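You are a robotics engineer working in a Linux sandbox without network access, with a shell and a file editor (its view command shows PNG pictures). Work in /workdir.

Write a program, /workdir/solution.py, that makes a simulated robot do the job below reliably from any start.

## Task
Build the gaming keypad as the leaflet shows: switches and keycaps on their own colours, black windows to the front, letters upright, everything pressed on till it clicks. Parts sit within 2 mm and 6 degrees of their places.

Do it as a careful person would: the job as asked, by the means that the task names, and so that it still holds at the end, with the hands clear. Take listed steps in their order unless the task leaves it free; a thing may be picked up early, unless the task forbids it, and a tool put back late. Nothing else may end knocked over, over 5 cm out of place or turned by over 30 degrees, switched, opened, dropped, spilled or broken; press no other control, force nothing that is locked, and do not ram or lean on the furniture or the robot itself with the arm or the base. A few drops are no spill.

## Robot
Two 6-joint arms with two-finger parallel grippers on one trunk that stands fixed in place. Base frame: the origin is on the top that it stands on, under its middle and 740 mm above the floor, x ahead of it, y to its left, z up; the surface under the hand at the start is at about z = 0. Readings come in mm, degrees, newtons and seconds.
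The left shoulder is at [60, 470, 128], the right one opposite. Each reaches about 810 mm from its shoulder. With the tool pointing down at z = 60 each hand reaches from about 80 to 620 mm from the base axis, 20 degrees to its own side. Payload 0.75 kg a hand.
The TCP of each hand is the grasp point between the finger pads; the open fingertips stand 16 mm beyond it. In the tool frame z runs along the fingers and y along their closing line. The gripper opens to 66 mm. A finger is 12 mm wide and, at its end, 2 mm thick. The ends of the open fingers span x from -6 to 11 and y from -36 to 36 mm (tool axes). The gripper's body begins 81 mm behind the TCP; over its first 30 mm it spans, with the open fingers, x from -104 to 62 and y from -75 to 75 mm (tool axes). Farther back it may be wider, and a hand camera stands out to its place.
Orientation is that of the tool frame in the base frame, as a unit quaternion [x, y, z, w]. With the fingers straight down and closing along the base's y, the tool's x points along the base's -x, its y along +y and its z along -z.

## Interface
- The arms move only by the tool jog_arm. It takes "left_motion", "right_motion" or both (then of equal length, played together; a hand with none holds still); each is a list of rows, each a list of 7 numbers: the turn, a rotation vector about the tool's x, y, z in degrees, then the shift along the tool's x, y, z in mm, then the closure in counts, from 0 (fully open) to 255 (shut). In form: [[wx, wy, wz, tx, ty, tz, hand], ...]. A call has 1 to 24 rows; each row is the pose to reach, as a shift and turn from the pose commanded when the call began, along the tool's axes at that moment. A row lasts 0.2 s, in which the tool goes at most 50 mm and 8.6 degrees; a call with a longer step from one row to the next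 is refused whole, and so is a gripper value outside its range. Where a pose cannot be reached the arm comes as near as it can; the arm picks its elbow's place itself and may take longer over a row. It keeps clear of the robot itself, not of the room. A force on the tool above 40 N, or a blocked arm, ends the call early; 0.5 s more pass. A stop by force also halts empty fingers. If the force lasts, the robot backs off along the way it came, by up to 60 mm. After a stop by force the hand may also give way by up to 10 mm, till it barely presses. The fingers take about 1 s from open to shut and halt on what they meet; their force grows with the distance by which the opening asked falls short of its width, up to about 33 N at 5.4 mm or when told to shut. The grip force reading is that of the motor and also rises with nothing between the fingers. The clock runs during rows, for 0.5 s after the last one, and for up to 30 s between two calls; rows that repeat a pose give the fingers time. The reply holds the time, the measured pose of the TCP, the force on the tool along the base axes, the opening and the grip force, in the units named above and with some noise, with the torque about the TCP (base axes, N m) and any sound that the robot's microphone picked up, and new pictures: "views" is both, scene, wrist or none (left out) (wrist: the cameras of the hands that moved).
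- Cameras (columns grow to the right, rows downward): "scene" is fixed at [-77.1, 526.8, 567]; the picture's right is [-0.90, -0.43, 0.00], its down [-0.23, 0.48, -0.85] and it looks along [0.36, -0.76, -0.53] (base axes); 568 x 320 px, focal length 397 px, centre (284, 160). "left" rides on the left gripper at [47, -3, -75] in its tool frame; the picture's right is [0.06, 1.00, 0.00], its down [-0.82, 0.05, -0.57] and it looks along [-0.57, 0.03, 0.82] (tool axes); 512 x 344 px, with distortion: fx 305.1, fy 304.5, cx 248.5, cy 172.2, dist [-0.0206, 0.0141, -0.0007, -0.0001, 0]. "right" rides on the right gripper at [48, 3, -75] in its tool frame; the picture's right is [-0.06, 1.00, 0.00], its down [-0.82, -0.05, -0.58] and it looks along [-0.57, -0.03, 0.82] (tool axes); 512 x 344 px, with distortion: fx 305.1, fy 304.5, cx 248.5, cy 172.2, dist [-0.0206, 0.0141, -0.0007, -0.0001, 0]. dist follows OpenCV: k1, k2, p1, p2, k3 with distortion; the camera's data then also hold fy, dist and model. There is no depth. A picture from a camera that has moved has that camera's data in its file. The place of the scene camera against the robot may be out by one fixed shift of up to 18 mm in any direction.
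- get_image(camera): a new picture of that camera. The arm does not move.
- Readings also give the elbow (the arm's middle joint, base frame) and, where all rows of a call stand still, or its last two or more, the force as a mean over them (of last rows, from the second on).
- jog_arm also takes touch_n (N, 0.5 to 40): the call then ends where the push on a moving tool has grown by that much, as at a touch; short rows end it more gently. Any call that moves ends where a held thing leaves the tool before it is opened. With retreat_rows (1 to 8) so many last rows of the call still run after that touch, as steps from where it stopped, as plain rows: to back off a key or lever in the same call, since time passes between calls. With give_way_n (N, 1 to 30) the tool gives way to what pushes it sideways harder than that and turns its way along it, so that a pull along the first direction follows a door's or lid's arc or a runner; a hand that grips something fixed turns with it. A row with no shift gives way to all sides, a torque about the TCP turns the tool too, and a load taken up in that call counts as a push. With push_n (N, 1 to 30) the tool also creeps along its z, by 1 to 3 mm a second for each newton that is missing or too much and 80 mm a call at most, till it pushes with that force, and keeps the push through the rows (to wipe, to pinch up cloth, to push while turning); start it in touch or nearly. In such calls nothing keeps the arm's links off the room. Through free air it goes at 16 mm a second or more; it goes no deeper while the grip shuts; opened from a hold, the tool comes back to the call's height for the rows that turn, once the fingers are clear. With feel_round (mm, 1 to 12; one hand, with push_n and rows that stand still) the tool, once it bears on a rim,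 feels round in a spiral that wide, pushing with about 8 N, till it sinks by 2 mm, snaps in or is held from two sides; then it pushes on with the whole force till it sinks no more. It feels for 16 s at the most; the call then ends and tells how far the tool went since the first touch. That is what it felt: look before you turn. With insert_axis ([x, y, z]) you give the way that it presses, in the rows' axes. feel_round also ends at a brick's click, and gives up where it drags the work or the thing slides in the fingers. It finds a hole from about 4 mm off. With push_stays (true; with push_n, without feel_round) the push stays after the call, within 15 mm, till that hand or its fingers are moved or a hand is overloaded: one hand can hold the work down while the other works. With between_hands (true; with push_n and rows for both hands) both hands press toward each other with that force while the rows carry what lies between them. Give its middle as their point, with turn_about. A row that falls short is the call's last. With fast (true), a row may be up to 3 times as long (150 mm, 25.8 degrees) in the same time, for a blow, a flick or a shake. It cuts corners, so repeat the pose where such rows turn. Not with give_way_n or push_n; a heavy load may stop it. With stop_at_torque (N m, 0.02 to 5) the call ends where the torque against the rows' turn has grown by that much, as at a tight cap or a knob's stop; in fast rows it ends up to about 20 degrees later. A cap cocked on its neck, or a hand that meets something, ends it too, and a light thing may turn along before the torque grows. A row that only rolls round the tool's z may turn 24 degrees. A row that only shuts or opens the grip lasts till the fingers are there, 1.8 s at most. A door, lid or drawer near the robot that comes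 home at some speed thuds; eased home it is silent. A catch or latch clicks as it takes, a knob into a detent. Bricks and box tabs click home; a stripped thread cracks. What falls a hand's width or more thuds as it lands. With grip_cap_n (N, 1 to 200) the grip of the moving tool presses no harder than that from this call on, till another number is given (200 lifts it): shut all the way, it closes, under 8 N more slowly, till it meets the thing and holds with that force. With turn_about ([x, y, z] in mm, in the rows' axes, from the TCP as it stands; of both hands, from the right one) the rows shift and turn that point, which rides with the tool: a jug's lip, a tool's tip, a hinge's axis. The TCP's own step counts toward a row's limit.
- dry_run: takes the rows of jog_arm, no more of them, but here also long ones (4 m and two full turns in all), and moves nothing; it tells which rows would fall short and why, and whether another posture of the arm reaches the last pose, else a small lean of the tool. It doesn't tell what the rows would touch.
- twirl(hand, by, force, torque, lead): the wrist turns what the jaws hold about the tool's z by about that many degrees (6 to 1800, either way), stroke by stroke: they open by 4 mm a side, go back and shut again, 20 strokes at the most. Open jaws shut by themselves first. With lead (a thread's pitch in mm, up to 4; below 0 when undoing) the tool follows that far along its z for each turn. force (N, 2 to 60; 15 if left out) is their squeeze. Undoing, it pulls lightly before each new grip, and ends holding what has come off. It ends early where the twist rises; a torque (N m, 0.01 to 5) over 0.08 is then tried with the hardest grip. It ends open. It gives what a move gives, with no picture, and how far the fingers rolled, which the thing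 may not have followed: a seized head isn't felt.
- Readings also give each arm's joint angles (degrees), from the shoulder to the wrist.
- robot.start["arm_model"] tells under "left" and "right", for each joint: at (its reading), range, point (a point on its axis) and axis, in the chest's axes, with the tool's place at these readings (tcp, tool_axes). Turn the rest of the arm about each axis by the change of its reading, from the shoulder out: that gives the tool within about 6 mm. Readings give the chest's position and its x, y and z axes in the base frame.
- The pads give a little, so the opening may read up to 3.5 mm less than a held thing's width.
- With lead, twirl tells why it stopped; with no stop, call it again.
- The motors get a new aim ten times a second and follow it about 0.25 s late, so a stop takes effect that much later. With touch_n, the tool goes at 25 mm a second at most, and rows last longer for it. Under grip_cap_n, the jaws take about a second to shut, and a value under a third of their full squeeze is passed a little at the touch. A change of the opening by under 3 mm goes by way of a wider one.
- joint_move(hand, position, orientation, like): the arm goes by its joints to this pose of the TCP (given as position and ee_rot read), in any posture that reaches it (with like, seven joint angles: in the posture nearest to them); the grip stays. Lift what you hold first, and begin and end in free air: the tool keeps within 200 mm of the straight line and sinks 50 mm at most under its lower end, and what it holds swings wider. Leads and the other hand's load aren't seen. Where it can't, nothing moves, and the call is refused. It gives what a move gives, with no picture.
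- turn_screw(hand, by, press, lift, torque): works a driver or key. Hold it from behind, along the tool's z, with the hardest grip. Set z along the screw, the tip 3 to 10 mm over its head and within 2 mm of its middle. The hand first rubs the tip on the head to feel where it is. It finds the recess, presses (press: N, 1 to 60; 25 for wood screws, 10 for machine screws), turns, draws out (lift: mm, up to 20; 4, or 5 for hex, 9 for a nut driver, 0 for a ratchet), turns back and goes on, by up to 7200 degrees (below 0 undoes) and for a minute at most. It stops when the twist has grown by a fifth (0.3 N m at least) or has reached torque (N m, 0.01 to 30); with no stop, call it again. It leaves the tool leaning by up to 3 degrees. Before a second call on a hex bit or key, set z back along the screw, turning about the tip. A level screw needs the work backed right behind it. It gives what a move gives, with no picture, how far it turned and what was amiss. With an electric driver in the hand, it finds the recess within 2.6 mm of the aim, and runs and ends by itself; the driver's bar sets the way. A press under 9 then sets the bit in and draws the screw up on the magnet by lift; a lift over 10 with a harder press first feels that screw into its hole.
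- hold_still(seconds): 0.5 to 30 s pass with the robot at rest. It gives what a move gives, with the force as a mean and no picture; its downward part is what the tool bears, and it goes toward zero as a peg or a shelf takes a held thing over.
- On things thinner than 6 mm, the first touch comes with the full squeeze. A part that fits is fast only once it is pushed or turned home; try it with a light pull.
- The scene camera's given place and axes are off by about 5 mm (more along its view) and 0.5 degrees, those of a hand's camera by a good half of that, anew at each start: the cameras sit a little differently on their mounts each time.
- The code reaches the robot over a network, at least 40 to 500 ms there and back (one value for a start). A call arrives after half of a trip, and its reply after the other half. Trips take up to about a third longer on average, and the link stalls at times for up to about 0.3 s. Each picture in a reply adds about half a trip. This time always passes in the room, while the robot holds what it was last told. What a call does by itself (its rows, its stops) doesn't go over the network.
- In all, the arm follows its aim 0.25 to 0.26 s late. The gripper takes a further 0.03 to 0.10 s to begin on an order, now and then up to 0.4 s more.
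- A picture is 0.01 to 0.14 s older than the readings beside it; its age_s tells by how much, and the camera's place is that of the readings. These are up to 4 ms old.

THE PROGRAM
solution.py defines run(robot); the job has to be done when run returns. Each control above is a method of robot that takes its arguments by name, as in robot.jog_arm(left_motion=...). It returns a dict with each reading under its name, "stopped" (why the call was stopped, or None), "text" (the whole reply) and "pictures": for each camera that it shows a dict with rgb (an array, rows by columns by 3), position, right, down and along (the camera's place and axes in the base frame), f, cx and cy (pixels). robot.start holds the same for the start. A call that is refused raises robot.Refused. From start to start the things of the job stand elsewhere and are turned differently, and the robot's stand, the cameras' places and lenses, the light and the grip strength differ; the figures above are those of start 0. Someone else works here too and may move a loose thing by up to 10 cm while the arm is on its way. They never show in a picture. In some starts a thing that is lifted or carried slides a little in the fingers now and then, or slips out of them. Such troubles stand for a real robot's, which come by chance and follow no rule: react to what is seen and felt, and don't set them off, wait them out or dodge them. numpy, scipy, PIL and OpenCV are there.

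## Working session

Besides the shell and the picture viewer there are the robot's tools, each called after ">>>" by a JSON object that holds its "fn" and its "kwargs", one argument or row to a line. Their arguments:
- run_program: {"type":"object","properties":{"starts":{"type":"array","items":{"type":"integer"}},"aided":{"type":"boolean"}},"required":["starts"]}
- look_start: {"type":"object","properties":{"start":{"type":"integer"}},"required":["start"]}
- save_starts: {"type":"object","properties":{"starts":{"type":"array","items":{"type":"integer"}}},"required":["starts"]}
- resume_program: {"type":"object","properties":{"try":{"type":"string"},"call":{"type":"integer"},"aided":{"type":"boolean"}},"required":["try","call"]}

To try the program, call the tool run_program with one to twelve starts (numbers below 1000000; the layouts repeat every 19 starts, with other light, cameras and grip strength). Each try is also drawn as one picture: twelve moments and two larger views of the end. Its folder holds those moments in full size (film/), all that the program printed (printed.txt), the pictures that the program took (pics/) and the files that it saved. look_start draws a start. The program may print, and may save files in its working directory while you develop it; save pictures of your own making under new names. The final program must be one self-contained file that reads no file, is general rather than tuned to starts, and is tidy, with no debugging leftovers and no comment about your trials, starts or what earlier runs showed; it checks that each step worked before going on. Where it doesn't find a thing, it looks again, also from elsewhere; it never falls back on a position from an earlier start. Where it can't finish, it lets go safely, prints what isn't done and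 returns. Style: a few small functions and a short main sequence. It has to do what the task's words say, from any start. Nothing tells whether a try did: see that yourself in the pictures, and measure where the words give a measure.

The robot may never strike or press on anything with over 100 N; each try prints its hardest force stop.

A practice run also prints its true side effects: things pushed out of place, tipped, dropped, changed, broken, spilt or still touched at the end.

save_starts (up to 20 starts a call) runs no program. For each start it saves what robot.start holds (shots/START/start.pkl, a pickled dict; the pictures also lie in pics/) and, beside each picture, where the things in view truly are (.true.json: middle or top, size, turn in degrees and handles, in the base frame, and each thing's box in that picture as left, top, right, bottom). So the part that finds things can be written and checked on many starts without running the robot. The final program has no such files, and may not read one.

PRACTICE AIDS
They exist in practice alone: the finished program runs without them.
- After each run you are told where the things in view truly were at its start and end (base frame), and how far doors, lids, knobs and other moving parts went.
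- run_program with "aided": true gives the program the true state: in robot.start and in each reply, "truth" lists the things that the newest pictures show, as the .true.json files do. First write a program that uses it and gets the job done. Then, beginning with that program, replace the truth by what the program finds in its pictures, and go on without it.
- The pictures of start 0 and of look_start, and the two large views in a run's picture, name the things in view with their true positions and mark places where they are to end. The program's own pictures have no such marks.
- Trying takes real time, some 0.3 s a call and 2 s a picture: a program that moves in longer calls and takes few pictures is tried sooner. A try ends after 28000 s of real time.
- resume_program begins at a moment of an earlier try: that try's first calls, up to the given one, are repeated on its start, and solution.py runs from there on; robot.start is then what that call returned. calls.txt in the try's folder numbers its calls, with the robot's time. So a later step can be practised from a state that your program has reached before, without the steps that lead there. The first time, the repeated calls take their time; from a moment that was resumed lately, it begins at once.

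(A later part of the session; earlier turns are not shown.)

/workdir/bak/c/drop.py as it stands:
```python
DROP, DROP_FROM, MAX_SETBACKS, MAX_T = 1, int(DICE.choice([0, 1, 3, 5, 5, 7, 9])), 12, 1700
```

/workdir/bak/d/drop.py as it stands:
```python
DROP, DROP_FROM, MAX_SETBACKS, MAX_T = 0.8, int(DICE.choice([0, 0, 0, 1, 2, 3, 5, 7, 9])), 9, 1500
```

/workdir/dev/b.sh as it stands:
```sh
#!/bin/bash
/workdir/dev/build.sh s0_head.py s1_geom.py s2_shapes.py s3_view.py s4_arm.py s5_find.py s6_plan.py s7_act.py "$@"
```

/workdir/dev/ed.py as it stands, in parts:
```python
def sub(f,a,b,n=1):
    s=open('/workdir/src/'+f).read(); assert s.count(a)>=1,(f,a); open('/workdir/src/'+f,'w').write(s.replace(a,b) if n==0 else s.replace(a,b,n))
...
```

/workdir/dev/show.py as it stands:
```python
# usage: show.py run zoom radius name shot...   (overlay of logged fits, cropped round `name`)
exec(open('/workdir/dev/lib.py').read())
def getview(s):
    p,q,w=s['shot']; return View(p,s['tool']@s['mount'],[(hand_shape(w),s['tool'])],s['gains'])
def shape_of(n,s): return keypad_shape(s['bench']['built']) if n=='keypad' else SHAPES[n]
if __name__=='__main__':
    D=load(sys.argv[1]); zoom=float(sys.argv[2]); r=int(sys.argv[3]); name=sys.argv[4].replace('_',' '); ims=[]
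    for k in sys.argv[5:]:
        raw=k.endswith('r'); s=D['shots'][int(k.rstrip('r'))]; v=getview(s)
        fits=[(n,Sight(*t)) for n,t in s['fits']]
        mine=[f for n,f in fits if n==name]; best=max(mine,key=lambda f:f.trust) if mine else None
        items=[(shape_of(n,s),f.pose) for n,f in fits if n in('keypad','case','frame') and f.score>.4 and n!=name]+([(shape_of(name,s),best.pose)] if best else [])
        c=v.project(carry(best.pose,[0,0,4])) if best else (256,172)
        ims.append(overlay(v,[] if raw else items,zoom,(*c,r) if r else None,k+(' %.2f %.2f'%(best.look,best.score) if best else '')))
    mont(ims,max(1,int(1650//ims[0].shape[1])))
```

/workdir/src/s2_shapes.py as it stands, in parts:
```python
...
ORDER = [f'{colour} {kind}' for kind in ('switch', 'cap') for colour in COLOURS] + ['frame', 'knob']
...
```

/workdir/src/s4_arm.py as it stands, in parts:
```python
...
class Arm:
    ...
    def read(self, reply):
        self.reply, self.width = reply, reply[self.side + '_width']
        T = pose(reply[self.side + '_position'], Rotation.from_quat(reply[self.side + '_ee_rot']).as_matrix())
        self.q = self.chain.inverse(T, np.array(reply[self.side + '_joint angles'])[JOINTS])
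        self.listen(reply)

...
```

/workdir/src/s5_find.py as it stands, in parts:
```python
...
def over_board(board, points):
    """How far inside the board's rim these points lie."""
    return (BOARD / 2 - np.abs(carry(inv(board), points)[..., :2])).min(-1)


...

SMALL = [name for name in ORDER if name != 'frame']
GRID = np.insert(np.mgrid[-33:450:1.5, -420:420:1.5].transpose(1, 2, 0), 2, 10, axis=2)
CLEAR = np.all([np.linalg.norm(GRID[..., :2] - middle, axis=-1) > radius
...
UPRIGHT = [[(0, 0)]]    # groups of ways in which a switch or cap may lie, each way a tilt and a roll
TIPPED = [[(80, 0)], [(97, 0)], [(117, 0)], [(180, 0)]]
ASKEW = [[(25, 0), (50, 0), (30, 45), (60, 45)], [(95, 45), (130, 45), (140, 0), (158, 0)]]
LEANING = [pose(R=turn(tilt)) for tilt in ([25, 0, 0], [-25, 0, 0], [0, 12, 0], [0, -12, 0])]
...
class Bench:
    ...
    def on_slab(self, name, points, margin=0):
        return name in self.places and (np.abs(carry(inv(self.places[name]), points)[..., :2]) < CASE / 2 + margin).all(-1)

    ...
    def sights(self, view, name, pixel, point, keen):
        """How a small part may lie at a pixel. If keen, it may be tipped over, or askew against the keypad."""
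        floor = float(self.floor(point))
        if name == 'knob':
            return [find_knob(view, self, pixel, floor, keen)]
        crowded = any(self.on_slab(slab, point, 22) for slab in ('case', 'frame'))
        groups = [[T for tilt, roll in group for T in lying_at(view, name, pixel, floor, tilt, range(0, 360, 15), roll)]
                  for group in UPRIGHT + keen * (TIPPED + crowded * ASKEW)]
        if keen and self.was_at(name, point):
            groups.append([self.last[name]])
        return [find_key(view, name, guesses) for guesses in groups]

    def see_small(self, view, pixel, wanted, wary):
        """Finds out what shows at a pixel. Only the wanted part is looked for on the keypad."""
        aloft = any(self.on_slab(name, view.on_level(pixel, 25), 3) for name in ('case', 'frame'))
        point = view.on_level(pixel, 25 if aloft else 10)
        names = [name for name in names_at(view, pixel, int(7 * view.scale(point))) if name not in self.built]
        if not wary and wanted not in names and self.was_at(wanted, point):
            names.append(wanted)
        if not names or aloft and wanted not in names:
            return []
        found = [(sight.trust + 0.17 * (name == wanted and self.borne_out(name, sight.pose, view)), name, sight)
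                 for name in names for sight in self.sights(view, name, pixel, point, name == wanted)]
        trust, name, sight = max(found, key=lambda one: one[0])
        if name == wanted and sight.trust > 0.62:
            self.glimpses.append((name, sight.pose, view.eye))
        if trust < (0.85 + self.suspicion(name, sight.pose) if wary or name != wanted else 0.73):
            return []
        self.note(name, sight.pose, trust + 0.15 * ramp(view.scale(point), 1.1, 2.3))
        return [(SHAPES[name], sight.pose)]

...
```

```bash
cd /workdir; cat src/s6*.py
```

```text
# ---------------------------------------------------------------- planning

LEANS = (-42, 30)    # how far the hand may lean before its body nears the table
CHANCE = np.random.default_rng(0)


class Grasp(NamedTuple):
    cost: float
    arm: Arm
    part: np.ndarray
    tool: np.ndarray
    opening: float
    direct: bool    # whether it needs no new grip on the way


def lean_of(T):
    """By how much a pose is turned from upright about its own y."""
    return np.degrees(np.arctan2(-T[2, 0], T[2, 2]))


def leant(lean):
    return pose(R=turn([0, lean, 0]))


def hold_for(name, spin, lean=0, along=0):
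    """The tool's pose in the axes of a thing that it grips."""
    kind = kind_of(name)
    return level(along, 0, kind.middle, spin) @ leant(lean) @ pose([3, 0, 16 + kind.tip - kind.middle]) @ DOWN


def middle_of(name, T):
    return carry(T, [0, 0, kind_of(name).middle])


def span_of(name, hold):
    """How wide a thing is between the fingers."""
    return np.ptp(carry(inv(hold), SHAPES[name].corners)[:, 1])


def bite_of(name, hold):
    """How wide it is where the fingers' ends overlap it."""
    x, y, z = carry(inv(hold), SHAPES[name].points).T
    within = y[(z < 14.5) & (np.abs(x - 3) < 8)]
    return np.ptp(within) if len(within) else 0


def slant_of(name, hold):
    """By how much its span differs from that across its flats. Held on a slant, it may turn as the fingers shut."""
    return abs(span_of(name, hold) - span_of(name, pose()))


def stands_free(bench, T, tool, opening):
    """Whether a small part stands upright on a floor that the open fingers will also come down on."""
    own, *tips = over_board(bench.board, np.vstack([T[:3, 3], fingertips(tool, opening)]))
    return (max(tilt_of(T), tilt_of(tool @ DOWN)) < 1 and bench.floor(T[:3, 3]) <= 6
            and (own > 9 and max(tips) > 3 or max(tips) < -3))


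def strain(arms, *points):
    """How hard it is for the better of these arms to reach all of these points."""
    reach = np.min([np.max(np.broadcast_arrays(*map(arm.distance, points)), axis=0) for arm in arms], axis=0)
    return np.interp(reach, [480, MAX_REACH, MAX_REACH + 20, 900], [0, 12, 100, 200])


def sits_well(name, hold):
    """Whether a part that is held like this can be pressed on, with the fingers clear of its neighbours."""
    kind, misses = kind_of(name), [offset(hold, hold_for(name, spin)) for spin in (0, 180)]
    return any((np.abs(miss) < [5, 4, 4, 8, 12, 12]).all() and kind.seat + kind.tip + miss[2] > 0.2 for miss in misses)


def drawbacks(arms, bench, name, places, yaw, obstacles):
    """For each of these places, how poorly a thing would stand there and how hard it would be to go on."""
    half, overhang, gap = (10, -4, 14) if name in SMALL else (CASE / 2, 6, 5)
    spin = level(0, 0, 0, yaw)
    points = places[:, None] + carry(spin, at_height(np.mgrid[-1:1:11j, -1:1:5j].reshape(2, -1).T * half, 0))
    inside = over_board(bench.board, points)
    others = np.vstack([obstacles, carry(bench.board, RESTS)])
    room = cKDTree(others[:, :2]).query(points[..., :2], distance_upper_bound=40)[0].min(1)
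    cost = (600 * ramp(np.maximum(inside.min(1) + overhang, -inside.max(1) - gap), 2, -2)
            + np.interp(room, [6, 15, 35], [900, 60, 0]) + np.interp(places[:, 0], [104, 108, 120], [600, 30, 0]))
    if name != 'case':
        seat = (bench.last['case'] @ seat_of(name))[:3, 3]
        return cost + strain(arms, places, seat) + 0.1 * np.linalg.norm(places - bench.last[name][:3, 3], axis=1)
    for part in ORDER[len(bench.built):]:
        seats = places + carry(spin, seat_of(part)[:3, 3])
        cost += strain(arms, seats, *[bench.last[part][:3, 3]] if part in bench.last else [])
    return cost + 0.1 * abs(wrapped(yaw + 90))


def resting_places(arms, bench, name):
    """Poses in which a thing may be stood, with their costs, the best first."""
    places = at_height(np.mgrid[100:330:5, -300:301:10].reshape(2, -1).T, 0)
    places[:, 2] = 6.0 * (over_board(bench.board, places) > 0) - bench.shape(name).corners[:, 2].min()
    yaws = yaw_of(bench.board) + np.array([0, 180, 90, -90])
    obstacles = bench.obstacles(name)
    costs = np.array([drawbacks(arms, bench, name, places, yaw, obstacles) + 3 * k for k, yaw in enumerate(yaws)])
    for k, j in zip(*np.unravel_index(np.argsort(costs, axis=None), costs.shape)):
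        yield costs[k, j], level(*places[j], yaws[k])


def well_placed(arms, bench):
    """Whether the case stands flat and about as handy for both arms as it can."""
    T = bench.places['case']
    if bench.site is None or apart(T, bench.site) > 6 or np.abs(offset(T, bench.site)[3:]).max() > 4:
        least, bench.site = next(resting_places(arms, bench, 'case'))
        cost = drawbacks(arms, bench, 'case', T[None, :3, 3], yaw_of(T), bench.obstacles('case', *ORDER))[0]
        if tilt_of(T) > 5 or cost > least + 50:
            return False
        bench.site = level(*T[:2, 3], bench.floor(T[:3, 3], 'case') - bench.keypad.corners[:, 2].min(), yaw_of(T))
    return True


def square_holds(bench, name):
    """The ways to put the fingers flat on a thing's sides: a cost, the thing's pose and the hold."""
    T = bench.places[name]
    poses = [levelled(T) if name in SMALL and tilt_of(T) < 12 else T]
    if name == 'knob':
        first = np.degrees(np.arctan2(T[2, 1], T[2, 0])) if tilt_of(T) >= 12 else -yaw_of(T)
        poses = [poses[0] @ level(0, 0, 0, first + spin) for spin in range(0, 360, 15)]
    spins = range(0, 360, 90 if name in SMALL and name != 'knob' else 180)
    alongs = {'frame': {0: 0, -30: 30, 30: 30, -50: 50, 50: 50}, 'case': {0: 0, -15: 40, 15: 40, -30: 120, 30: 120}}
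    for T, spin, (along, toll) in product(poses, spins, alongs.get(name, {0: 0}).items()):
        F = T @ level(0, 0, 0, spin)
        bests = LEANS if abs(lean_of(F)) > 150 else [np.clip(lean_of(F), *LEANS)]
        for best in bests if abs(F[2, 1]) < 0.6 else []:
            for lean in np.unique(np.clip(best + np.arange(-50, 51, 25), *LEANS)):
                cost = 100 * abs(F[2, 1]) + 2 * abs(lean - best) + max(lean, 0) + toll
                yield cost, T, hold_for(name, spin, lean - lean_of(F), along)


def rough_holds(bench, name):
    """The same for fingers that close level across a small part, however it lies."""
    T = bench.places[name]
    for yaw, lean, depth in product(range(0, 360, 15), (0, -20, -40, 25), (11, 7, 3) if name in SMALL else ()):
        hold = inv(T) @ level(*middle_of(name, T), yaw) @ leant(lean) @ pose([3, 0, 16 - depth]) @ DOWN
        yield 175 - 5 * depth + 8 * slant_of(name, hold) + 1.5 * abs(lean), T, hold


def fit_fingers(bench, name, T, hold, others):
    """Suits a hold to the floor and the neighbours. Returns a cost, the tool's pose and the opening."""
    corners, span, options = carry(T, bench.shape(name).corners), span_of(name, hold), []
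    floors = bench.floor(corners, name)
    gap = (corners[:, 2] - floors).min() if floors.max() <= 6 else 0
    for play in (18, 12, 7):
        tips = fingertips(T @ hold, span + play)
        rise = max(0, (bench.floor(tips, name) + gap + 1.2 - tips[:, 2]).max())
        room = finger_room(raised(T @ hold, rise), span + play, others)
        options.append((np.interp(room, [-6, 0, 4], [500, 130, 0]) + 3 * rise ** 2 + 18 - play, rise, span + play))
    cost, rise, opening = min(options)
    tool = raised(T @ hold, rise)
    cost += np.interp(body_room(tool, others), [-30, 0, 15], [400, 100, 0]) + 500 * (bite_of(name, inv(T) @ tool) < 10)
    return cost, tool, opening


def alike(arm, tool, grasp):
    return grasp is not None and arm is grasp.arm and bool((np.abs(offset(tool, grasp.tool)) < 16).all())


def choose_grasp(arms, bench, name, whim, begun=None):
    """The best way to take hold of a thing, with a liking for one that is begun.

    With whim, chance has a say in a new one, so that what has failed is not repeated.
    """
    others, best = np.vstack([bench.obstacles(name), carry(bench.board, RIM)]), None
    others = others[np.linalg.norm(others - bench.places[name][:3, 3], axis=1) < 300]
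    liking, whim = (0, whim) if begun is None else (60 + 3 * whim, 0)
    holds = [(cost + whim * CHANCE.normal(), T, hold)
             for cost, T, hold in (*square_holds(bench, name), *rough_holds(bench, name))]
    for cost, T, hold in sorted(holds, key=lambda one: one[0]):
        if best and cost - liking > best.cost:
            break
        tightness, tool, opening = fit_fingers(bench, name, T, hold, others)
        goal = (bench.site if name == 'case' else bench.places['case'] @ seat_of(name)) @ hold
        for arm in arms:
            same = alike(arm, tool, begun)
            if arm.reaches(tool, 4 * same):
                direct = (name == 'case' or sits_well(name, inv(T) @ tool)) and arm.reaches(goal, 2 * same)
                onward = strain([arm], tool[:3, 3], goal[:3, 3]) if direct else 130 + strain([arm], tool[:3, 3])
                way = min(np.abs(arm.joints_for(tool) - arm.q).max(), 100)
                total = cost + tightness + onward + 0.15 * way - liking * same
                if not best or total < best.cost:
                    best = Grasp(total, arm, T, tool, opening, direct)
    if not best:
        bench.doubt(name)
        raise Setback(f'no hand can reach the {name}')
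    return best


def can_be_righted(arms, T, others):
    """Whether a part will fall upright, or else a hand that leans over toward its top can get at it."""
    tool = level(*T[:3, 3], np.degrees(np.arctan2(-T[1, 2], -T[0, 2]))) @ leant(LEANS[0]) @ pose([0, 0, 16]) @ DOWN
    return tilt_of(T) < 40 or body_room(tool, others) > 10 and any(arm.reaches(tool, -4) for arm in arms)


def standing(arm, bench, T, share):
    """The tool's pose that stands its load at T, with this share of the lean that the hand can give to right it."""
    hand, corners = T @ inv(arm.held) @ DOWN, bench.shape(arm.load).corners
    yaw, lean = np.degrees(np.arctan2(-hand[0, 1], hand[1, 1])), np.clip(lean_of(hand), *LEANS)
    tool = level(0, 0, 0, yaw) @ leant(share * lean) @ DOWN
    lowest = np.vstack([carry(tool @ arm.held, corners), fingertips(tool, arm.width)])[:, 2].min()
    shift = T[:3, 3] - middle_of(arm.load, tool @ arm.held)
    return pose([*shift[:2], carry(T, corners)[:, 2].min() - lowest]) @ tool


def choose_shelf(arms, bench, arm):
    """The tool's pose in which an arm stands its load on a free spot: upright, or so that it can be righted next."""
    others, least, best = bench.obstacles(arm.load), np.inf, None
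    for cost, T in resting_places(arms, bench, arm.load):
        if cost >= least:
            break
        for share, toll in ((1, 0), (0, 150)) if arm.load in SMALL else ((1, 0),):
            tool = standing(arm, bench, T, share)
            if cost + toll < least and arm.reaches(tool) and body_room(tool, others) > 10:
                total = cost + toll + 300 * (not can_be_righted(arms, tool @ arm.held, others))
                least, best = (total, tool) if total < least else (least, best)
    if best is None:
        raise Setback(f'there is no free spot for the {arm.load}')
    return best


def lookouts(arms, bench, name):
    """Arms and poses from which to look for a thing: round its last place first, then all over the table."""
    last = bench.last.get(name, bench.board)[:2, 3]
    grid = sorted(np.mgrid[70:331:130, -325:326:130].reshape(2, -1).T, key=lambda point: np.linalg.norm(point - last))
    rounds = [([last] * 3, 150), (grid, 150), ([last] * 3 + grid, 110)]
    for count, (points, height) in enumerate(rounds):
        for k, point in enumerate(points):
            for yaw in np.roll([0, 180, 90, -90], -k - count):
                T = level(*point, height, yaw) @ pose([-0.4 * height, 0, 0]) @ DOWN
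                arm = min(arms, key=lambda arm: arm.distance(T[:3, 3]))
                if arm.reaches(T) and body_room(T, carry(bench.board, LEAFLET)) > 15:
                    yield arm, T
                    break
```

```bash
cd /workdir; cat src/s7*.py; cat src/dbg.py src/drop.py
```

```text
# ---------------------------------------------------------------- the steps

FIRM = (2, 0.4, 0.03, 0.03, 0.03, 1)    # how far a load may be from where it was, along and about the tool's axes
SLIDING = (1.5, 0.4, 1, 1, 2.5, 1)
FLAT = (3, 3, 0.03, 0.03, 0.03, 3)      # the same for a thing on a floor that has been felt, in base axes


def survey(arms, height):
    """Looks the table over with both hands' cameras. Returns what lies where."""
    shots = {arm: [] for arm in arms}
    for arm, (inner, outer) in zip(arms, [(90, 280), (-10, -200)]):
        for x, y, yaw in ((160, inner, 0), (160, outer, 0), (290, outer, 180), (290, inner, 180)):
            arm.set_out(level(x, y, height, yaw) @ DOWN, 130)
            shots[arm].append(arm.shoot())
        arm.mount = find_mount(arm, shots[arm])
        arm.gains = arm.gains * white_balance([arm.view(shot) for shot in shots[arm]])
    bench = Bench(find_board(shots))
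    for arm in arms:
        for shot in shots[arm]:
            bench.observe(arm.view(shot))
    for name in ('case', *ORDER):
        with suppress(Setback):
            locate(arms, bench, name)
    return bench


def get_bearings(arms):
    for height in (190, 230, 165, 210):
        try:
            return survey(arms, height)
        except Setback as why:
            print('looking round:', why)


def locate(arms, bench, name):
    """Looks for a thing until its place is known."""
    if name in bench.places:
        return
    for arm, T in lookouts(arms, bench, name):
        arm.set_out(T, 85)
        bench.observe(arm.look(), name)
        if name in bench.places:
            return
    raise Setback(f'the {name} is not to be seen')


def approach(arms, bench, name, whim):
    """Brings a hand over a thing and makes sure of it from close by. Returns how to grip it."""
    grasp = choose_grasp(arms, bench, name, whim)
    for _ in range(4):
        grasp.arm.set_out(grasp.tool @ pose([0, 0, -32 if name in SMALL else -55]), bench.travel_height())
        bench.forget(name)
        bench.observe(grasp.arm.look(), name, wary=False)
        if name not in bench.places:
            bench.doubt(name)
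            raise Setback(f'the {name} is not where it was seen')
        begun, grasp = grasp, choose_grasp(arms, bench, name, whim, grasp)
        if alike(grasp.arm, grasp.tool, begun):
            return grasp
    raise Setback(f'the {name} looks different each time')


def feel_floor(arm, tool, floor):
    """Touches down with the open fingertips. Returns the height of the floor as this arm has it, or None."""
    low = raised(tool, floor - fingertips(tool, arm.width)[:, 2].min())
    arm.go(raised(low, 14), raised(low, 4), pace=7)
    touched = arm.touch_down(16)
    arm.bear(2)
    felt = arm.lowest(arm.q)
    return felt if touched and abs(felt - floor) < 4.5 else None


def pick_up(arms, bench, name, whim):
    """Grips a thing and lifts it. Returns the arm, and whether the thing can go straight on to its seat."""
    _, arm, T, tool, opening, direct = approach(arms, bench, name, whim)
    hold, felt = inv(T) @ tool, None
    arm.grip(opening)
    if name in SMALL and stands_free(bench, T, tool, opening):
        felt = feel_floor(arm, tool, bench.floor(T[:3, 3]))
    else:
        arm.creep(tool, (2, 2, 2))
    if felt is not None:
        T = level(*T[:2, 3], felt - SHAPES[name].corners[:, 2].min(), yaw_of(T))
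    view = arm.look()
    T, score, *_ = view.best(bench.shape(name), [T], 20, (3, 3, 1, 0.5, 0.5, 2) if felt is None else FLAT)
    if score < 0.35:
        bench.doubt(name)
        raise Setback(f'the {name} is not between the fingers')
    if (np.abs(carry(inv(T @ hold), arm.tool[:3, 3])) > [1.8, 1.8, 1.2]).any():
        arm.creep(T @ hold, (1.5, 1.5, 0.8))
    if name in SMALL and name != 'knob':
        T = T @ level(0, 0, 0, 90 * round(yaw_of(inv(T) @ best_spin(view, name, T).pose) / 90))
    ready = take(arm, bench, name, T, opening) and direct and (felt is not None or name == 'frame')
    return arm, ready and sits_well(name, inv(arm.held))


def take(arm, bench, name, T, opening):
    """Shuts the fingers on a thing that stands at T and lifts it. Returns whether it is seen how it sits in them."""
    arm.bear(0)
    arm.grip(0)
    hold, width = inv(T) @ arm.tool, arm.width
    if not (7 if name in SMALL else 0.7 * CASE[1]) < width < span_of(name, hold) + 2.5:
        arm.grip(opening)
        bench.doubt(name)
        raise Setback(f'the fingers closed to {width} mm and do not hold the {name}')
    T = pose(-arm.tool[:3, 1] * middle_of(name, inv(hold))[1]) @ T
    sight = arm.look().best(bench.shape(name), [T], 12, FIRM if name in SMALL else SLIDING, axes=arm.tool[:3, :3])
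    arm.load, arm.held = name, inv(arm.tool) @ (sight.pose if sight.score > 0.35 else T)
    bench.last[name] = bench.forget(name)
    arm.go(raised(arm.tool, 25), pace=12)
    return sight.score > 0.35


def see_load(arm, bench, view):
    """Finds how the load sits in the fingers. Its depth and lean stay as they were felt, unless it has slid."""
    for spread in (FIRM, SLIDING)[arm.load not in SMALL:]:
        sight = view.best(bench.shape(arm.load), [arm.carried], 16, spread, axes=arm.tool[:3, :3])
        if sight.score > 0.4 and np.linalg.norm(offset(sight.pose, arm.carried)[:3]) < 0.8:
            break
    if sight.score < 0.35:
        raise Setback(f'the {arm.load} is not seen in the fingers')
    arm.held = inv(arm.tool) @ sight.pose


def see_keypad(view, bench, shape, reach):
    """Finds the keypad, which stands level near where it was."""
    T = levelled(bench.places['case'])
    return view.best(shape, [raised(T, bench.site[2, 3] - T[2, 3])], reach, (4, 4, 2, 0.7, 0.7, 2))


def sight_seat(arm, bench, reach):
    """Finds the load and the keypad in one picture."""
    view = arm.look()
    see_load(arm, bench, view)
    view.cover.insert(0, (SHAPES[arm.load], arm.carried))
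    sight = see_keypad(view, bench, bench.keypad, reach)
    if sight.score < 0.3 or sight.count < 60:
        bench.forget('case')
        raise Setback('the case is not where it was')
    bench.put('case', sight.pose, 2)


def over_seat(arm, bench, height, shift=0):
    """The tool's pose that has the load this high over its seat."""
    return bench.places['case'] @ pose([shift, 0, height]) @ seat_of(arm.load) @ inv(arm.held)


def line_up(arm, bench, shift):
    """Brings the load just over its seat, to a fraction of a millimetre."""
    clear = kind_of(arm.load).clear
    for attempt in range(5):
        if not sits_well(arm.load, inv(arm.held)):
            raise Setback(f'the {arm.load} sits badly in the fingers')
        arm.creep(over_seat(arm, bench, clear, shift), (0.45, 0.45, 1.5))
        sight_seat(arm, bench, 8)
        miss = offset(bench.places['case'] @ pose([shift, 0, clear]) @ seat_of(arm.load), arm.carried)
        if np.hypot(*miss[:2]) < 0.6 + 0.1 * attempt and np.abs(miss[3:]).max() < 2 + 0.3 * attempt:
            return clear - miss[2]
    raise Setback(f'the {arm.load} does not line up')


def press_on(arm, bench):
    """Presses the load on to its seat until it clicks, and lets go."""
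    name = arm.load
    arm.travel(over_seat(arm, bench, kind_of(name).clear + 22), bench.travel_height(), 25)
    sight_seat(arm, bench, 30)
    for attempt, shift in enumerate((0, 0, 1, -1)):
        height = line_up(arm, bench, shift)
        arm.clicked = False
        arm.go(pose(bench.places['case'][:3, 2] * (1.5 - height)) @ arm.tool, pace=2.5)
        for force in (5, 9, 14):
            if not arm.clicked:
                arm.bear(force + 2.5 * attempt)
        arm.bear(2)
        if not arm.clicked:
            arm.back_off(height + 3)
        if arm.clicked:
            bench.last[name] = arm.carried
            let_go(arm)
            if not arm.clicked:
                raise Setback(f'the {name} has come off again')
            return
    raise Setback(f'the {name} does not click')


def confirm(arms, bench, arm, name):
    """Counts a part as built once a picture shows it on its seat: from where the hand is, or from elsewhere."""
    keypad = keypad_shape([*bench.built, name])
    for arm, T in [(arm, None), *islice(lookouts(arms, bench, name), 3)]:
        if T is not None:
            arm.set_out(T, 85)
        view = arm.look()
        seat = see_keypad(view, bench, keypad, 20).pose @ seat_of(name)
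        if view.fit(SHAPES[name], seat, (0.5, 0.5, 0.5, 1, 1, 1), reaches=(3, 2)).score > 0.3:
            return bench.add(name)
    raise Setback(f'the {name} does not show on its seat')


def let_go(arm):
    arm.load = None
    arm.grip(arm.width + 11)
    arm.back_off(30)


def set_down(arms, bench, arm):
    """Stands the load on a free spot."""
    name = arm.load
    bench.last[name] = arm.carried
    if name != 'case':
        with suppress(Setback):
            locate(arms, bench, 'case')
    tool = choose_shelf(arms, bench, arm)
    arm.travel(raised(tool, 14), bench.travel_height(), 25)
    arm.go(raised(tool, -5), pace=3)
    arm.bear(0)
    bench.put(name, arm.carried)
    if tilt_of(arm.carried) > 12:
        bench.forget(name)
    let_go(arm)


def recover(arms, bench, arm):
    """Leaves a hand empty and clear of all things."""
    for _ in range(3):
        try:
            if arm.load and arm.width < 4:
                bench.last[arm.load], arm.load = arm.carried, None
            arm.rise(bench.travel_height())
            return arm.load and set_down(arms, bench, arm)
        except Setback as why:
            print('clearing the hand:', why)
    if arm.load:
        with suppress(Setback):
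            arm.touch_down(150)
            let_go(arm)


def mount(arms, bench, name):
    """Puts one part on the keypad, by way of whatever it takes. Returns whether it is on."""
    setbacks = 0
    for attempt in range(20):
        try:
            locate(arms, bench, 'case')
            locate(arms, bench, name)
            whim = 15 * max(0, setbacks - 1, attempt - 6)
            arm, ready = pick_up(arms, bench, name if well_placed(arms, bench) else 'case', whim)
            if ready:
                press_on(arm, bench)
                confirm(arms, bench, arm, name)
                return True
            set_down(arms, bench, arm)
        except Setback as why:
            print(f'{name}: {why}')
            setbacks += 1
            for arm in arms:
                recover(arms, bench, arm)
    return False


def run(robot):
    left, right = arms = Arm(robot, 'left'), Arm(robot, 'right')
    left.other, right.other = right, left
    bench, missing = get_bearings(arms), list(ORDER)
    while bench and missing and mount(arms, bench, missing[0]):
        del missing[0]
    for arm in arms:
        with suppress(Setback):
            arm.park()
    print('not done: ' + ', '.join(missing) if missing else 'the keypad is built')


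# ---- development hooks
import pickle, time, traceback, zlib
np.set_printoptions(precision=1, suppress=True, linewidth=220)
LOG, SHOTS, EVENTS, NOW, STATE = [], [], [], [0.0], {}
def ev(*a):
    EVENTS.append('%6.1f ' % NOW[0] + ' '.join(str(x) for x in a))
def pp(T): return '[%.1f %.1f %.1f y%.1f t%.1f]' % (*T[:3, 3], yaw_of(T), tilt_of(T))
def nm(shape): return next((n for n, s in SHAPES.items() if s is shape), 'keypad')
def wrap(owner, name, after=None, before=None):
    f = getattr(owner, name) if owner else globals()[name]
    def g(*a, **k):
        if before: before(*a, **k)
        out = f(*a, **k)
        if after: after(out, *a, **k)
        return out
    setattr(owner, name, g) if owner else globals().__setitem__(name, g)
def _read(out, self, reply):
    NOW[0] = reply['t']
    if NOW[0] > MAX_T: raise KeyboardInterrupt('too long')
    LOG.append(dict(side=self.side, q=self.q, leads=self.leads.copy(), r={k: v for k, v in reply.items() if k not in ('pictures', 'arm_model', 'text', 'truth')}))
    if reply.get('stopped') or reply.get('heard'): ev('!', self.side, reply.get('stopped'), reply.get('heard'))
    if 'out of reach' in reply.get('text', ''): ev('!', reply['text'][reply['text'].index('out of reach'):][:150].split('\n')[0])
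wrap(Arm, 'read', _read)
wrap(Arm, 'play', lambda out, self, *a: LOG[-1].update(aim=self.aim))
def _shoot(out, self):
    b = STATE.get('bench')
    SHOTS.append(dict(side=self.side, shot=out, t=NOW[0], call=len(LOG) - 2 + len(SHOTS) + 1, load=self.load, held=self.held.copy(), tool=self.tool, mount=self.mount, gains=self.gains, fits=[],
                      bench=b and dict(board=b.board, places=dict(b.places), last=dict(b.last), built=list(b.built), merits=dict(b.merits))))
    ev('#%d' % (len(SHOTS) - 1), 'call', SHOTS[-1]['call'], self.side, pp(self.tool @ DOWN), 'w', self.width)
wrap(Arm, 'shoot', _shoot)
def _view(out, self, shot):
    s = next(s for s in SHOTS if s['shot'] is shot); s.update(tool=self.tool_at(shot[1]), mount=self.mount, gains=self.gains); out.log = s['fits']
wrap(Arm, 'view', _view)
DEPTH = [0]
_best = View.best
def best(self, shape, guesses, *a, **k):
    s = _best(self, shape, guesses, *a, **k)
    if not DEPTH[0] and s.count:
        self.log.append((nm(shape), tuple(s)))
        ev('    fit', nm(shape), pp(s.pose), '%.2f/%d' % (s.score, s.count), offset(s.pose, guesses[-1]) if len(guesses) == 1 else '')
    return s
View.best = best
def _recog(fn, label):
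    f = globals()[fn]
    def g(view, *a):
        DEPTH[0] += 1; s = f(view, *a); DEPTH[0] -= 1
        name = label or a[0]
        if s.trust > 0.66 and not DEPTH[0]:
            view.log.append((name, tuple(s)))
            if STATE.get('bench'): ev('    ' + fn, name, pp(s.pose), 'trust %.2f score %.2f' % (s.trust, s.score))
        return s
    globals()[fn] = g
_recog('find_key', None); _recog('find_knob', 'knob'); _recog('best_spin', None)
wrap(None, 'feel_floor', lambda o, arm, tool, floor: ev('  felt', o is not None, 'floor', floor, 'calls', len(LOG) - STATE['n'], 'tips %.1f' % fingertips(arm.tool, arm.width)[:, 2].min(), LOG[-2]['r'][arm.side + '_wrist_force']), lambda *a: STATE.update(n=len(LOG)))
wrap(None, 'take', lambda o, arm, bench, *a: ev('    took', min((offset(inv(arm.held), hold_for(arm.load, s)) for s in (0, 180)), key=lambda v: abs(v[3:]).max())))
def _home(arm):
    if arm.clicked and arm.load and HOME:
        b = STATE['bench']; keep = b.places.get('case'), arm.held
        try: ev('  home'); sight_seat(arm, b, 12)
        except Setback as why: ev('  home', why)
        b.put('case', keep[0], 2); arm.held = keep[1]; arm.clicked = True
HOME, MAX_SETBACKS, MAX_T = False, 14, 2200
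wrap(None, 'let_go', None, _home)
wrap(None, 'set_down', None, lambda arms, bench, arm: setattr(arm, 'clicked', False))
def _bear(b, arms, height):
    STATE['bench'] = b
    ev('board', pp(b.board), [a.error for a in arms])
    for n, T in b.places.items(): ev('   ', n, pp(T), '%.2f' % b.merits[n])
wrap(None, 'survey', _bear)
wrap(None, 'choose_grasp', lambda g, arms, bench, name, *a: ev('grasp', name, g.arm.side, pp(g.tool @ DOWN), 'cost %.0f open %.0f' % (g.cost, g.opening)))
wrap(None, 'choose_shelf', lambda T, arms, bench, arm: ev('shelf', arm.load, pp(T @ arm.held)))
wrap(None, 'mount', None, lambda arms, bench, name: ev('=====', name))
wrap(None, 'see_load', lambda o, arm, bench, view: ev('    held', min((offset(inv(arm.held), hold_for(arm.load, s)) for s in (0, 180)), key=lambda v: abs(v[3:]).max())))
wrap(None, 'sight_seat', lambda o, arm, bench, reach: ev('    rel', offset(inv(bench.places['case']) @ arm.carried, seat_of(arm.load))))
wrap(Arm, 'creep', lambda o, self, goal, within: ev('  creep', carry(inv(goal), self.tool[:3, 3]), 'calls', len(LOG) - STATE['n']), lambda *a: STATE.update(n=len(LOG)))
wrap(Arm, 'bear', lambda o, self, f: ev('  bear', f, self.reply[self.side + '_wrist_force'], offset(inv(STATE['bench'].last['case']) @ self.carried, seat_of(self.load))[:3] if self.load in ORDER else ''))
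wrap(Arm, 'grip', lambda o, self, w: ev('  grip %.1f' % w, self.width))
def _conf(o, arms, bench, arm, name):
    v = arm.view(SHOTS[-1]['shot']); DEPTH[0] += 1; T = see_keypad(v, bench, bench.keypad, 20).pose; DEPTH[0] -= 1
    k = ORDER.index(name)
    ss = [(n, v.fit(SHAPES[n], T @ seat_of(n), (0.5, 0.5, 0.5, 1, 1, 1), reaches=(3, 2))) for n in ORDER[k:k + 2]]
    ev('  confirm', *['%s %.2f/%d' % (n, s.score, s.count) for n, s in ss])
wrap(None, 'confirm', _conf)
DROPS, DICE = {}, np.random.default_rng()
def _drop(o, arm, bench, reach):
    name = arm.load
    if DROP and name not in DROPS and len(bench.built) >= DROP_FROM:
        DROPS[name] = 1
        if DICE.random() > DROP: return
        small = name in SMALL; s = 1 if small else 0.25; mid = pose([0, 0, kind_of(name).middle])
        if DICE.random() < 0.45:
            T = over_seat(arm, bench, kind_of(name).clear + DICE.uniform(4, 22)) @ arm.held @ mid
            step = np.r_[DICE.normal(0, 2.5, 2), 0, DICE.uniform(-14, 14) * s, DICE.uniform(-14, 14) * s, DICE.uniform(-15, 15) * s]
        else:
            T = over_seat(arm, bench, 0) @ arm.held @ mid
            to = (bench.last[name][:2, 3] - T[:2, 3]) * DICE.uniform(0.05, 0.8)
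            step = np.r_[to + DICE.normal(0, 6, 2), DICE.uniform(52, 70) - T[2, 3], DICE.uniform(-22, 22) * s, DICE.uniform(-22, 22) * s, DICE.uniform(-40, 40) * s]
            arm.go(raised(arm.tool, 15))
        arm.go(moved(T, step) @ inv(arm.held @ mid))
        ev('drop at', pp(arm.carried))
        bench.last[name], arm.load = arm.carried, None
        arm.grip(min(66, arm.width + 14))
        raise Setback('FORCED DROP')
DROP, DROP_FROM = 0, 0
wrap(None, 'sight_seat', _drop)
_print = print
def print(*a):
    ev('PRINT', *a); _print('%.0f' % NOW[0], *a)
    STATE['prints'] = STATE.get('prints', 0) + ('FORCED' not in str(a))
    if STATE['prints'] == MAX_SETBACKS: raise KeyboardInterrupt('too many setbacks')
_run = run
def run(robot):
    t0 = time.process_time()
    try:
        _run(robot)
    except BaseException:
        _print(traceback.format_exc()[-200:])
    finally:
        _print('t %.0f cpu %.0f shots %d calls %d' % (NOW[0], time.process_time() - t0, len(SHOTS), len(LOG)))
        open('events.txt', 'w').write('\n'.join(EVENTS) + '\n')
        pickle.dump(dict(log=LOG, shots=SHOTS, start={k: v for k, v in robot.start.items() if k != 'pictures'}), open('log.pkl', 'wb'))
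DROP, DROP_FROM, MAX_SETBACKS, MAX_T = 0.8, int(DICE.choice([0, 0, 1, 2, 3, 4, 5, 6, 7, 9])), 10, 1700
```

```bash
cd /workdir; cat dev/hover.py dev/lib.py dev/p1.py dev/ed.py dev/build.sh; ls runs | tail -30; du -sh runs; df -h . | tail -1
```

```text
# replay failed hover checks: hover.py RUN:START ...
exec(open('/workdir/dev/reobs.py').read().rsplit('if __name__',1)[0])
import re
for run in sys.argv[1:]:
    D=load(run); r,st=run.split(':'); ev=open('/workdir/runs/%03d_start%s/events.txt'%(int(r),st)).read().split('\n')
    for i,l in enumerate(ev):
        m=re.search(r'the ([a-z ]+) is not where it was seen',l)
        if m:
            k=int(next(re.search(r'#(\d+)',x).group(1) for x in ev[i::-1] if '#' in x)); s=D['shots'][k]; name=m.group(1)
            v,B,ss,t=reobs(s,name,True)
            print(st,k,name,'%.0fs'%t,'last',pp(s['bench']['last'][name]),'->',(pp(B.places[name]),round(B.merits[name],2)) if name in B.places else ['%s %.2f %.2f'%(pp(x.pose),x.look,x.score) for x in [*ss[:1],max(ss,key=lambda x:x.score)]] if ss else '',flush=True)
import glob, json, pickle, sys, time, os
for f in sorted(glob.glob('/workdir/src/s[0-9]*.py')): exec(compile(open(f).read(), f, 'exec'))
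sys.path.insert(0,'/workdir/dev')
from mont import mont
np.set_printoptions(precision=2, suppress=True, linewidth=220)
def short(n): return n.replace('key switch', 'switch').replace('keycap', 'cap').replace('keypad top ', '').replace('keypad case', 'case').replace('volume ', '')
def load(run):
    r,_,st=str(run).partition(':')
    return pickle.load(open(glob.glob('/workdir/runs/%03d_start%s/log.pkl'%(int(r),st or '*'))[0],'rb'))
def view_of(s): return View(s['picture'], s['eye'].copy(), [(hand_shape(s['width']), s['tool'])])
def overlay(view, items, zoom=2, roi=None, text=None, cover=True):
    im=cv2.resize(view.rgb.clip(0,255)[...,::-1].astype(np.uint8),None,fx=zoom,fy=zoom,interpolation=cv2.INTER_CUBIC)
    for n,(shape,T) in enumerate(items):
        keep=view.cover; view.cover=list(items[n+1:])+keep; uv=view.edges(shape,T,items[:n])[1]; view.cover=keep
        for p in (uv+.5)*zoom-.5: cv2.circle(im,tuple(int(v) for v in np.round(p*4)),3,(255,0,255),-1,cv2.LINE_AA,2)
    if roi is not None:
        x,y,r=roi; im=cv2.getRectSubPix(im,(int(2*r*zoom),int(2*r*zoom)),(float(x*zoom),float(y*zoom)))
    im=np.ascontiguousarray(im[::-1,::-1])
    if text: cv2.putText(im,text,(3,14),0,.45,(0,255,255),1)
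    return im
def mkview(x): return View(x[0],x[1]@x[2],[(hand_shape(x[3]),x[1])],x[4])
# planner on the true layouts
exec(open('dev/lib.py').read())
class Rb: pass
REST = {'case': 16.5, 'frame': 7, 'knob': 0, 'switch': 5, 'cap': 0}
def layout(s):
    th={}
    for f in glob.glob(f'shots/{s}/pics/*.true.json'):
        for t in json.load(open(f))['things']: th[short(t['name'])]=t
    f=th['frame']; b=th.get('small beige work board')
    B=Bench(level(*b['centre'][:2],0,b['yaw']) if b else level(*f['centre'][:2],0,f['yaw'])@pose([0,-44,0]))
    for n,t in th.items():
        k=n.split()[-1]
        if k in REST: B.put(n,level(*t['centre'][:2],max(t['foot_top_z'][0],0)+REST[k]-7*(k=='frame'),t['yaw']))
    if s==10: B.put('knob',level(368,-64,9.8,87)@pose(R=turn([90,0,0]))@pose([0,0,-7.3]))
    rb=Rb(); rb.start=pickle.load(open(f'shots/{s}/start.pkl','rb')); arms=[Arm(rb,k) for k in ('left','right')]
    return arms,B
def pp(T): return '[%.0f %.0f %.0f y%.0f t%.0f]' % (*T[:3, 3], yaw_of(T), tilt_of(T))
for s in map(int,sys.argv[1:]):
    arms,B=layout(s); out=[]; t0=time.time()
    for name in ORDER:
        for k in range(5):
            if name not in B.places: out.append('?'); B.add(name); break
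            n=name if well_placed(arms,B) else 'case'
            g=choose_grasp(arms,B,n,0); a=g.arm; a.q=a.joints_for(g.tool); a.load=n; a.held=inv(g.tool)@g.part; a.width=span_of(n,pose()); B.forget(n)
            if g.direct and n!="case":
                T=B.places['case']@seat_of(n)@inv(a.held); a.q=a.joints_for(T); B.add(n); out.append('%s%.0f'%(a.side[0],g.cost)); break
            T=choose_shelf(arms,B,a); a.q=a.joints_for(T); P=T@a.held; out.append(f'({n} {a.side[0]}{g.cost:.0f} {pp(P)})')
            B.put(n,level(*P[:2,3],P[2,3],yaw_of(P)) if tilt_of(P)<40 else P)
    print(s,' '.join(out),'%.0fs'%(time.time()-t0))
def sub(f,a,b,n=1):
    s=open('/workdir/src/'+f).read(); assert s.count(a)>=1,(f,a); open('/workdir/src/'+f,'w').write(s.replace(a,b) if n==0 else s.replace(a,b,n))
def between(f,a,b,new):
    s=open('/workdir/src/'+f).read(); i=s.index(a); j=s.index(b,i) if b else len(s); open('/workdir/src/'+f,'w').write(s[:i]+new+s[j:])
#!/bin/bash
# usage: build.sh files...   (concatenates into solution.py)
cd /workdir/src; cat "$@" > /workdir/solution.py; python3 -m py_compile /workdir/solution.py && echo built
024_start177
024_start178
024_start179
024_start180
024_start181
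024_start182
025_start183
025_start184
025_start185
025_start186
025_start187
025_start188
025_start189
025_start190
025_start191
025_start192
025_start193
025_start194
026_start183
026_start184
026_start185
026_start186
026_start187
026_start188
026_start189
026_start190
026_start191
026_start192
026_start193
026_start194
6.1G	runs
/dev/vda        252G  8.0G   74G  10% /
```

```bash
cd /workdir; export OMP_NUM_THREADS=1; cat dev/reobs.py; (python3 dev/hover.py 26:186 26:188 > /tmp/h1.txt 2>&1 &  python3 dev/hover.py 26:191 26:194 26:183 26:184 26:185 26:187 26:189 26:190 26:192 26:193 > /tmp/h2.txt 2>&1; wait); cat /tmp/h1.txt /tmp/h2.txt
```

```text
# re-run observe on logged shots: reobs.py RUN:START name shots...
exec(open('/workdir/dev/show.py').read().split("if __name__")[0])
def pp(T): return '[%.1f %.1f %.1f z(%.2f %.2f %.2f) r%.2f]' % (*T[:3, 3], *T[:3,2], min(abs(T[2,0]),abs(T[2,1])))
def bench_of(s):
    b=s['bench']; B=Bench(b['board'])
    for n in b['built']: B.built.append(n)
    B.keypad=keypad_shape(B.built); B.places=dict(b['places']); B.last=dict(b['last']); B.merits=dict(b['merits']); return B
FOUND=[]
def spy(fn):
    f=globals()[fn]
    def g(view,*a):
        s=f(view,*a); FOUND.append((a[0] if fn=='find_key' else 'knob',s)); return s
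    globals()[fn]=g
spy('find_key'); spy('find_knob')
def reobs(s,name,hover=False):
    v=getview(s); B=bench_of(s); B.forget(name); FOUND.clear(); t=time.process_time()
    if hover: B.glimpses.append((name,B.last[name],pose()))
    B.observe(v,name,not hover)
    return v,B,sorted([x for n,x in FOUND if n==name],key=lambda x:-x.trust),time.process_time()-t
if __name__=='__main__':
    D=load(sys.argv[1]); name=sys.argv[2].replace('_',' ')
    for k in map(int,sys.argv[3:]):
        v,B,ss,t=reobs(D['shots'][k],name)
        print(k,'%.1fs'%t,name in B.places,len(ss),*['%s %.2f/%.2f'%(pp(x.pose),x.look,x.score) for x in ss[:2]])
186 54 white switch 5s last [101.4 125.0 18.8 z(0.20 -0.08 -0.98) r0.02] -> ['[99.6 126.5 1.8 z(-0.11 -0.01 0.99) r0.06] 0.33 0.48', '[107.4 124.3 13.1 z(0.46 -0.16 -0.87) r0.02] 0.23 0.71']
186 56 white switch 5s last [100.6 125.1 17.5 z(0.30 0.05 -0.95) r0.13] -> ['[103.6 125.7 10.9 z(0.44 -0.15 -0.89) r0.01] 0.20 0.80', '[103.6 125.7 10.9 z(0.44 -0.15 -0.89) r0.01] 0.20 0.80']
188 139 blue cap 4s last [134.9 -47.3 28.5 z(-0.05 0.14 -0.99) r0.01] -> ['[135.9 -46.3 28.3 z(0.00 0.01 -1.00) r0.00] 0.32 0.56', '[128.3 -48.1 11.9 z(0.76 0.37 -0.53) r0.09] 0.04 0.60']
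188 141 blue cap 5s last [135.9 -46.5 29.6 z(0.02 0.08 -1.00) r0.05] -> ('[136.3 -46.1 27.1 z(-0.04 -0.03 -1.00) r0.01]', np.float64(1.14))
188 147 blue cap 5s last [135.3 -46.7 32.1 z(-0.00 0.09 -1.00) r0.04] -> ('[136.2 -46.4 27.0 z(-0.05 -0.02 -1.00) r0.00]', np.float64(1.17))
188 153 blue cap 5s last [135.3 -46.7 32.4 z(0.02 0.11 -0.99) r0.07] -> ['[135.5 -46.0 27.7 z(-0.00 -0.01 -1.00) r0.01] 0.33 0.53', '[135.5 -46.0 27.7 z(-0.00 -0.01 -1.00) r0.01] 0.33 0.53']
188 159 blue cap 5s last [135.5 -46.8 33.0 z(0.00 0.07 -1.00) r0.03] -> ('[135.8 -46.4 26.5 z(-0.06 -0.03 -1.00) r0.00]', np.float64(1.16))
191 95 yellow cap 5s last [186.2 10.7 9.6 z(-0.09 0.16 -0.98) r0.10] -> ['[187.5 17.2 8.5 z(-0.71 -0.64 0.28) r0.21] 0.44 0.47', '[135.2 45.3 23.6 z(0.65 -0.00 -0.76) r0.04] 0.07 0.60']
191 97 yellow cap 14s last [116.4 13.1 23.6 z(0.00 0.73 0.68) r0.07] -> ['[106.2 42.1 25.2 z(-0.98 0.02 0.18) r0.05] 0.36 0.53', '[188.9 9.1 5.2 z(0.14 -0.22 -0.97) r0.17] -0.10 0.69']
194 53 green switch 5s last [175.1 2.6 12.7 z(-0.12 -0.00 -0.99) r0.01] -> ['[172.1 1.5 9.2 z(-0.12 0.98 -0.16) r0.02] 0.40 0.51', '[185.0 -1.1 12.7 z(-0.14 0.88 -0.45) r0.09] 0.09 0.55']
183 53 white switch 1s last [-30.6 66.3 10.0 z(0.01 -0.11 -0.99) r0.00] -> ['[-24.4 63.5 7.0 z(-0.96 -0.28 -0.08) r0.03] 0.00 0.18', '[-24.4 63.5 7.0 z(-0.96 -0.28 -0.08) r0.03] 0.00 0.18']
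```

```bash
cd /workdir; export OMP_NUM_THREADS=1; cp -r src bak/e; python3 - <<'E'
exec(open('dev/ed.py').read())
sub('s5_find.py',"TIPPED = [[(80, 0)], [(97, 0)], [(117, 0)], [(180, 0)]]","TIPPED = [[(80, 0)], [(97, 0)], [(117, 0)], [(152, 0)], [(180, 0)]]")
sub('s5_find.py',"(140, 0), (158, 0)]]","(135, 0)]]")
sub('s5_find.py','''        """How a small part may lie at a pixel. If keen, it may be tipped over, or askew against the keypad."""''','''        """How a small part may lie at a pixel. If keen, it may be tipped over, or askew against an edge."""''')
sub('s5_find.py',"crowded = any(self.on_slab(slab, point, 22) for slab in ('case', 'frame'))","crowded = -14 < over_board(self.board, point) < 6 or any(self.on_slab(slab, point, 22) for slab in SLABS)")
sub('s5_find.py',"for name in ('case', 'frame'))\n        point","for name in SLABS)\n        point")
sub('s5_find.py',"SMALL = [name for name in ORDER if name != 'frame']\n","SLABS = ('case', 'frame')\nSMALL = [name for name in ORDER if name not in SLABS]\n")
E
(python3 dev/hover.py 26:186 26:188 > /tmp/h1.txt 2>&1 &  python3 dev/hover.py 26:191 26:194 > /tmp/h2.txt 2>&1; wait); cat /tmp/h1.txt /tmp/h2.txt; cat dev/show.py
```

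```text
186 54 white switch 5s last [101.4 125.0 18.8 z(0.20 -0.08 -0.98) r0.02] -> ['[99.6 126.5 1.8 z(-0.11 -0.01 0.99) r0.06] 0.33 0.48', '[99.7 126.8 7.8 z(0.47 -0.23 -0.85) r0.02] 0.17 0.74']
186 56 white switch 6s last [100.6 125.1 17.5 z(0.30 0.05 -0.95) r0.13] -> ['[106.7 124.7 11.3 z(0.53 -0.17 -0.83) r0.02] 0.27 0.65', '[103.6 125.7 10.9 z(0.44 -0.15 -0.89) r0.01] 0.20 0.80']
Traceback (most recent call last):
  File "/workdir/dev/hover.py", line 10, in <module>
    v,B,ss,t=reobs(s,name,True)
             ~~~~~^^^^^^^^^^^^^
  File "<string>", line 18, in reobs
  File "/workdir/src/s5_find.py", line 317, in observe
    seen += self.see_small(view, pixel, wanted, wary)
            ~~~~~~~~~~~~~~^^^^^^^^^^^^^^^^^^^^^^^^^^^
  File "/workdir/src/s5_find.py", line 294, in see_small
    for name in names for sight in self.sights(view, name, pixel, point, name == wanted)]
                                   ~~~~~~~~~~~^^^^^^^^^^^^^^^^^^^^^^^^^^^^^^^^^^^^^^^^^^
  File "/workdir/src/s5_find.py", line 279, in sights
    for group in UPRIGHT + keen * (TIPPED + crowded * ASKEW)]
                                            ~~~~~~~~^~~~~~~
TypeError: can't multiply sequence by non-int of type 'numpy.bool'
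Traceback (most recent call last):
  File "/workdir/dev/hover.py", line 10, in <module>
    v,B,ss,t=reobs(s,name,True)
             ~~~~~^^^^^^^^^^^^^
  File "<string>", line 18, in reobs
  File "/workdir/src/s5_find.py", line 317, in observe
    seen += self.see_small(view, pixel, wanted, wary)
            ~~~~~~~~~~~~~~^^^^^^^^^^^^^^^^^^^^^^^^^^^
  File "/workdir/src/s5_find.py", line 294, in see_small
    for name in names for sight in self.sights(view, name, pixel, point, name == wanted)]
                                   ~~~~~~~~~~~^^^^^^^^^^^^^^^^^^^^^^^^^^^^^^^^^^^^^^^^^^
  File "/workdir/src/s5_find.py", line 279, in sights
    for group in UPRIGHT + keen * (TIPPED + crowded * ASKEW)]
                                            ~~~~~~~~^~~~~~~
TypeError: can't multiply sequence by non-int of type 'numpy.bool'
# usage: show.py run zoom radius name shot...   (overlay of logged fits, cropped round `name`)
exec(open('/workdir/dev/lib.py').read())
def getview(s):
    p,q,w=s['shot']; return View(p,s['tool']@s['mount'],[(hand_shape(w),s['tool'])],s['gains'])
def shape_of(n,s): return keypad_shape(s['bench']['built']) if n=='keypad' else SHAPES[n]
if __name__=='__main__':
    D=load(sys.argv[1]); zoom=float(sys.argv[2]); r=int(sys.argv[3]); name=sys.argv[4].replace('_',' '); ims=[]
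    for k in sys.argv[5:]:
        raw=k.endswith('r'); s=D['shots'][int(k.rstrip('r'))]; v=getview(s)
        fits=[(n,Sight(*t)) for n,t in s['fits']]
        mine=[f for n,f in fits if n==name]; best=max(mine,key=lambda f:f.trust) if mine else None
        items=[(shape_of(n,s),f.pose) for n,f in fits if n in('keypad','case','frame') and f.score>.4 and n!=name]+([(shape_of(name,s),best.pose)] if best else [])
        c=v.project(carry(best.pose,[0,0,4])) if best else (256,172)
        ims.append(overlay(v,[] if raw else items,zoom,(*c,r) if r else None,k+(' %.2f %.2f'%(best.look,best.score) if best else '')))
    mont(ims,max(1,int(1650//ims[0].shape[1])))
```

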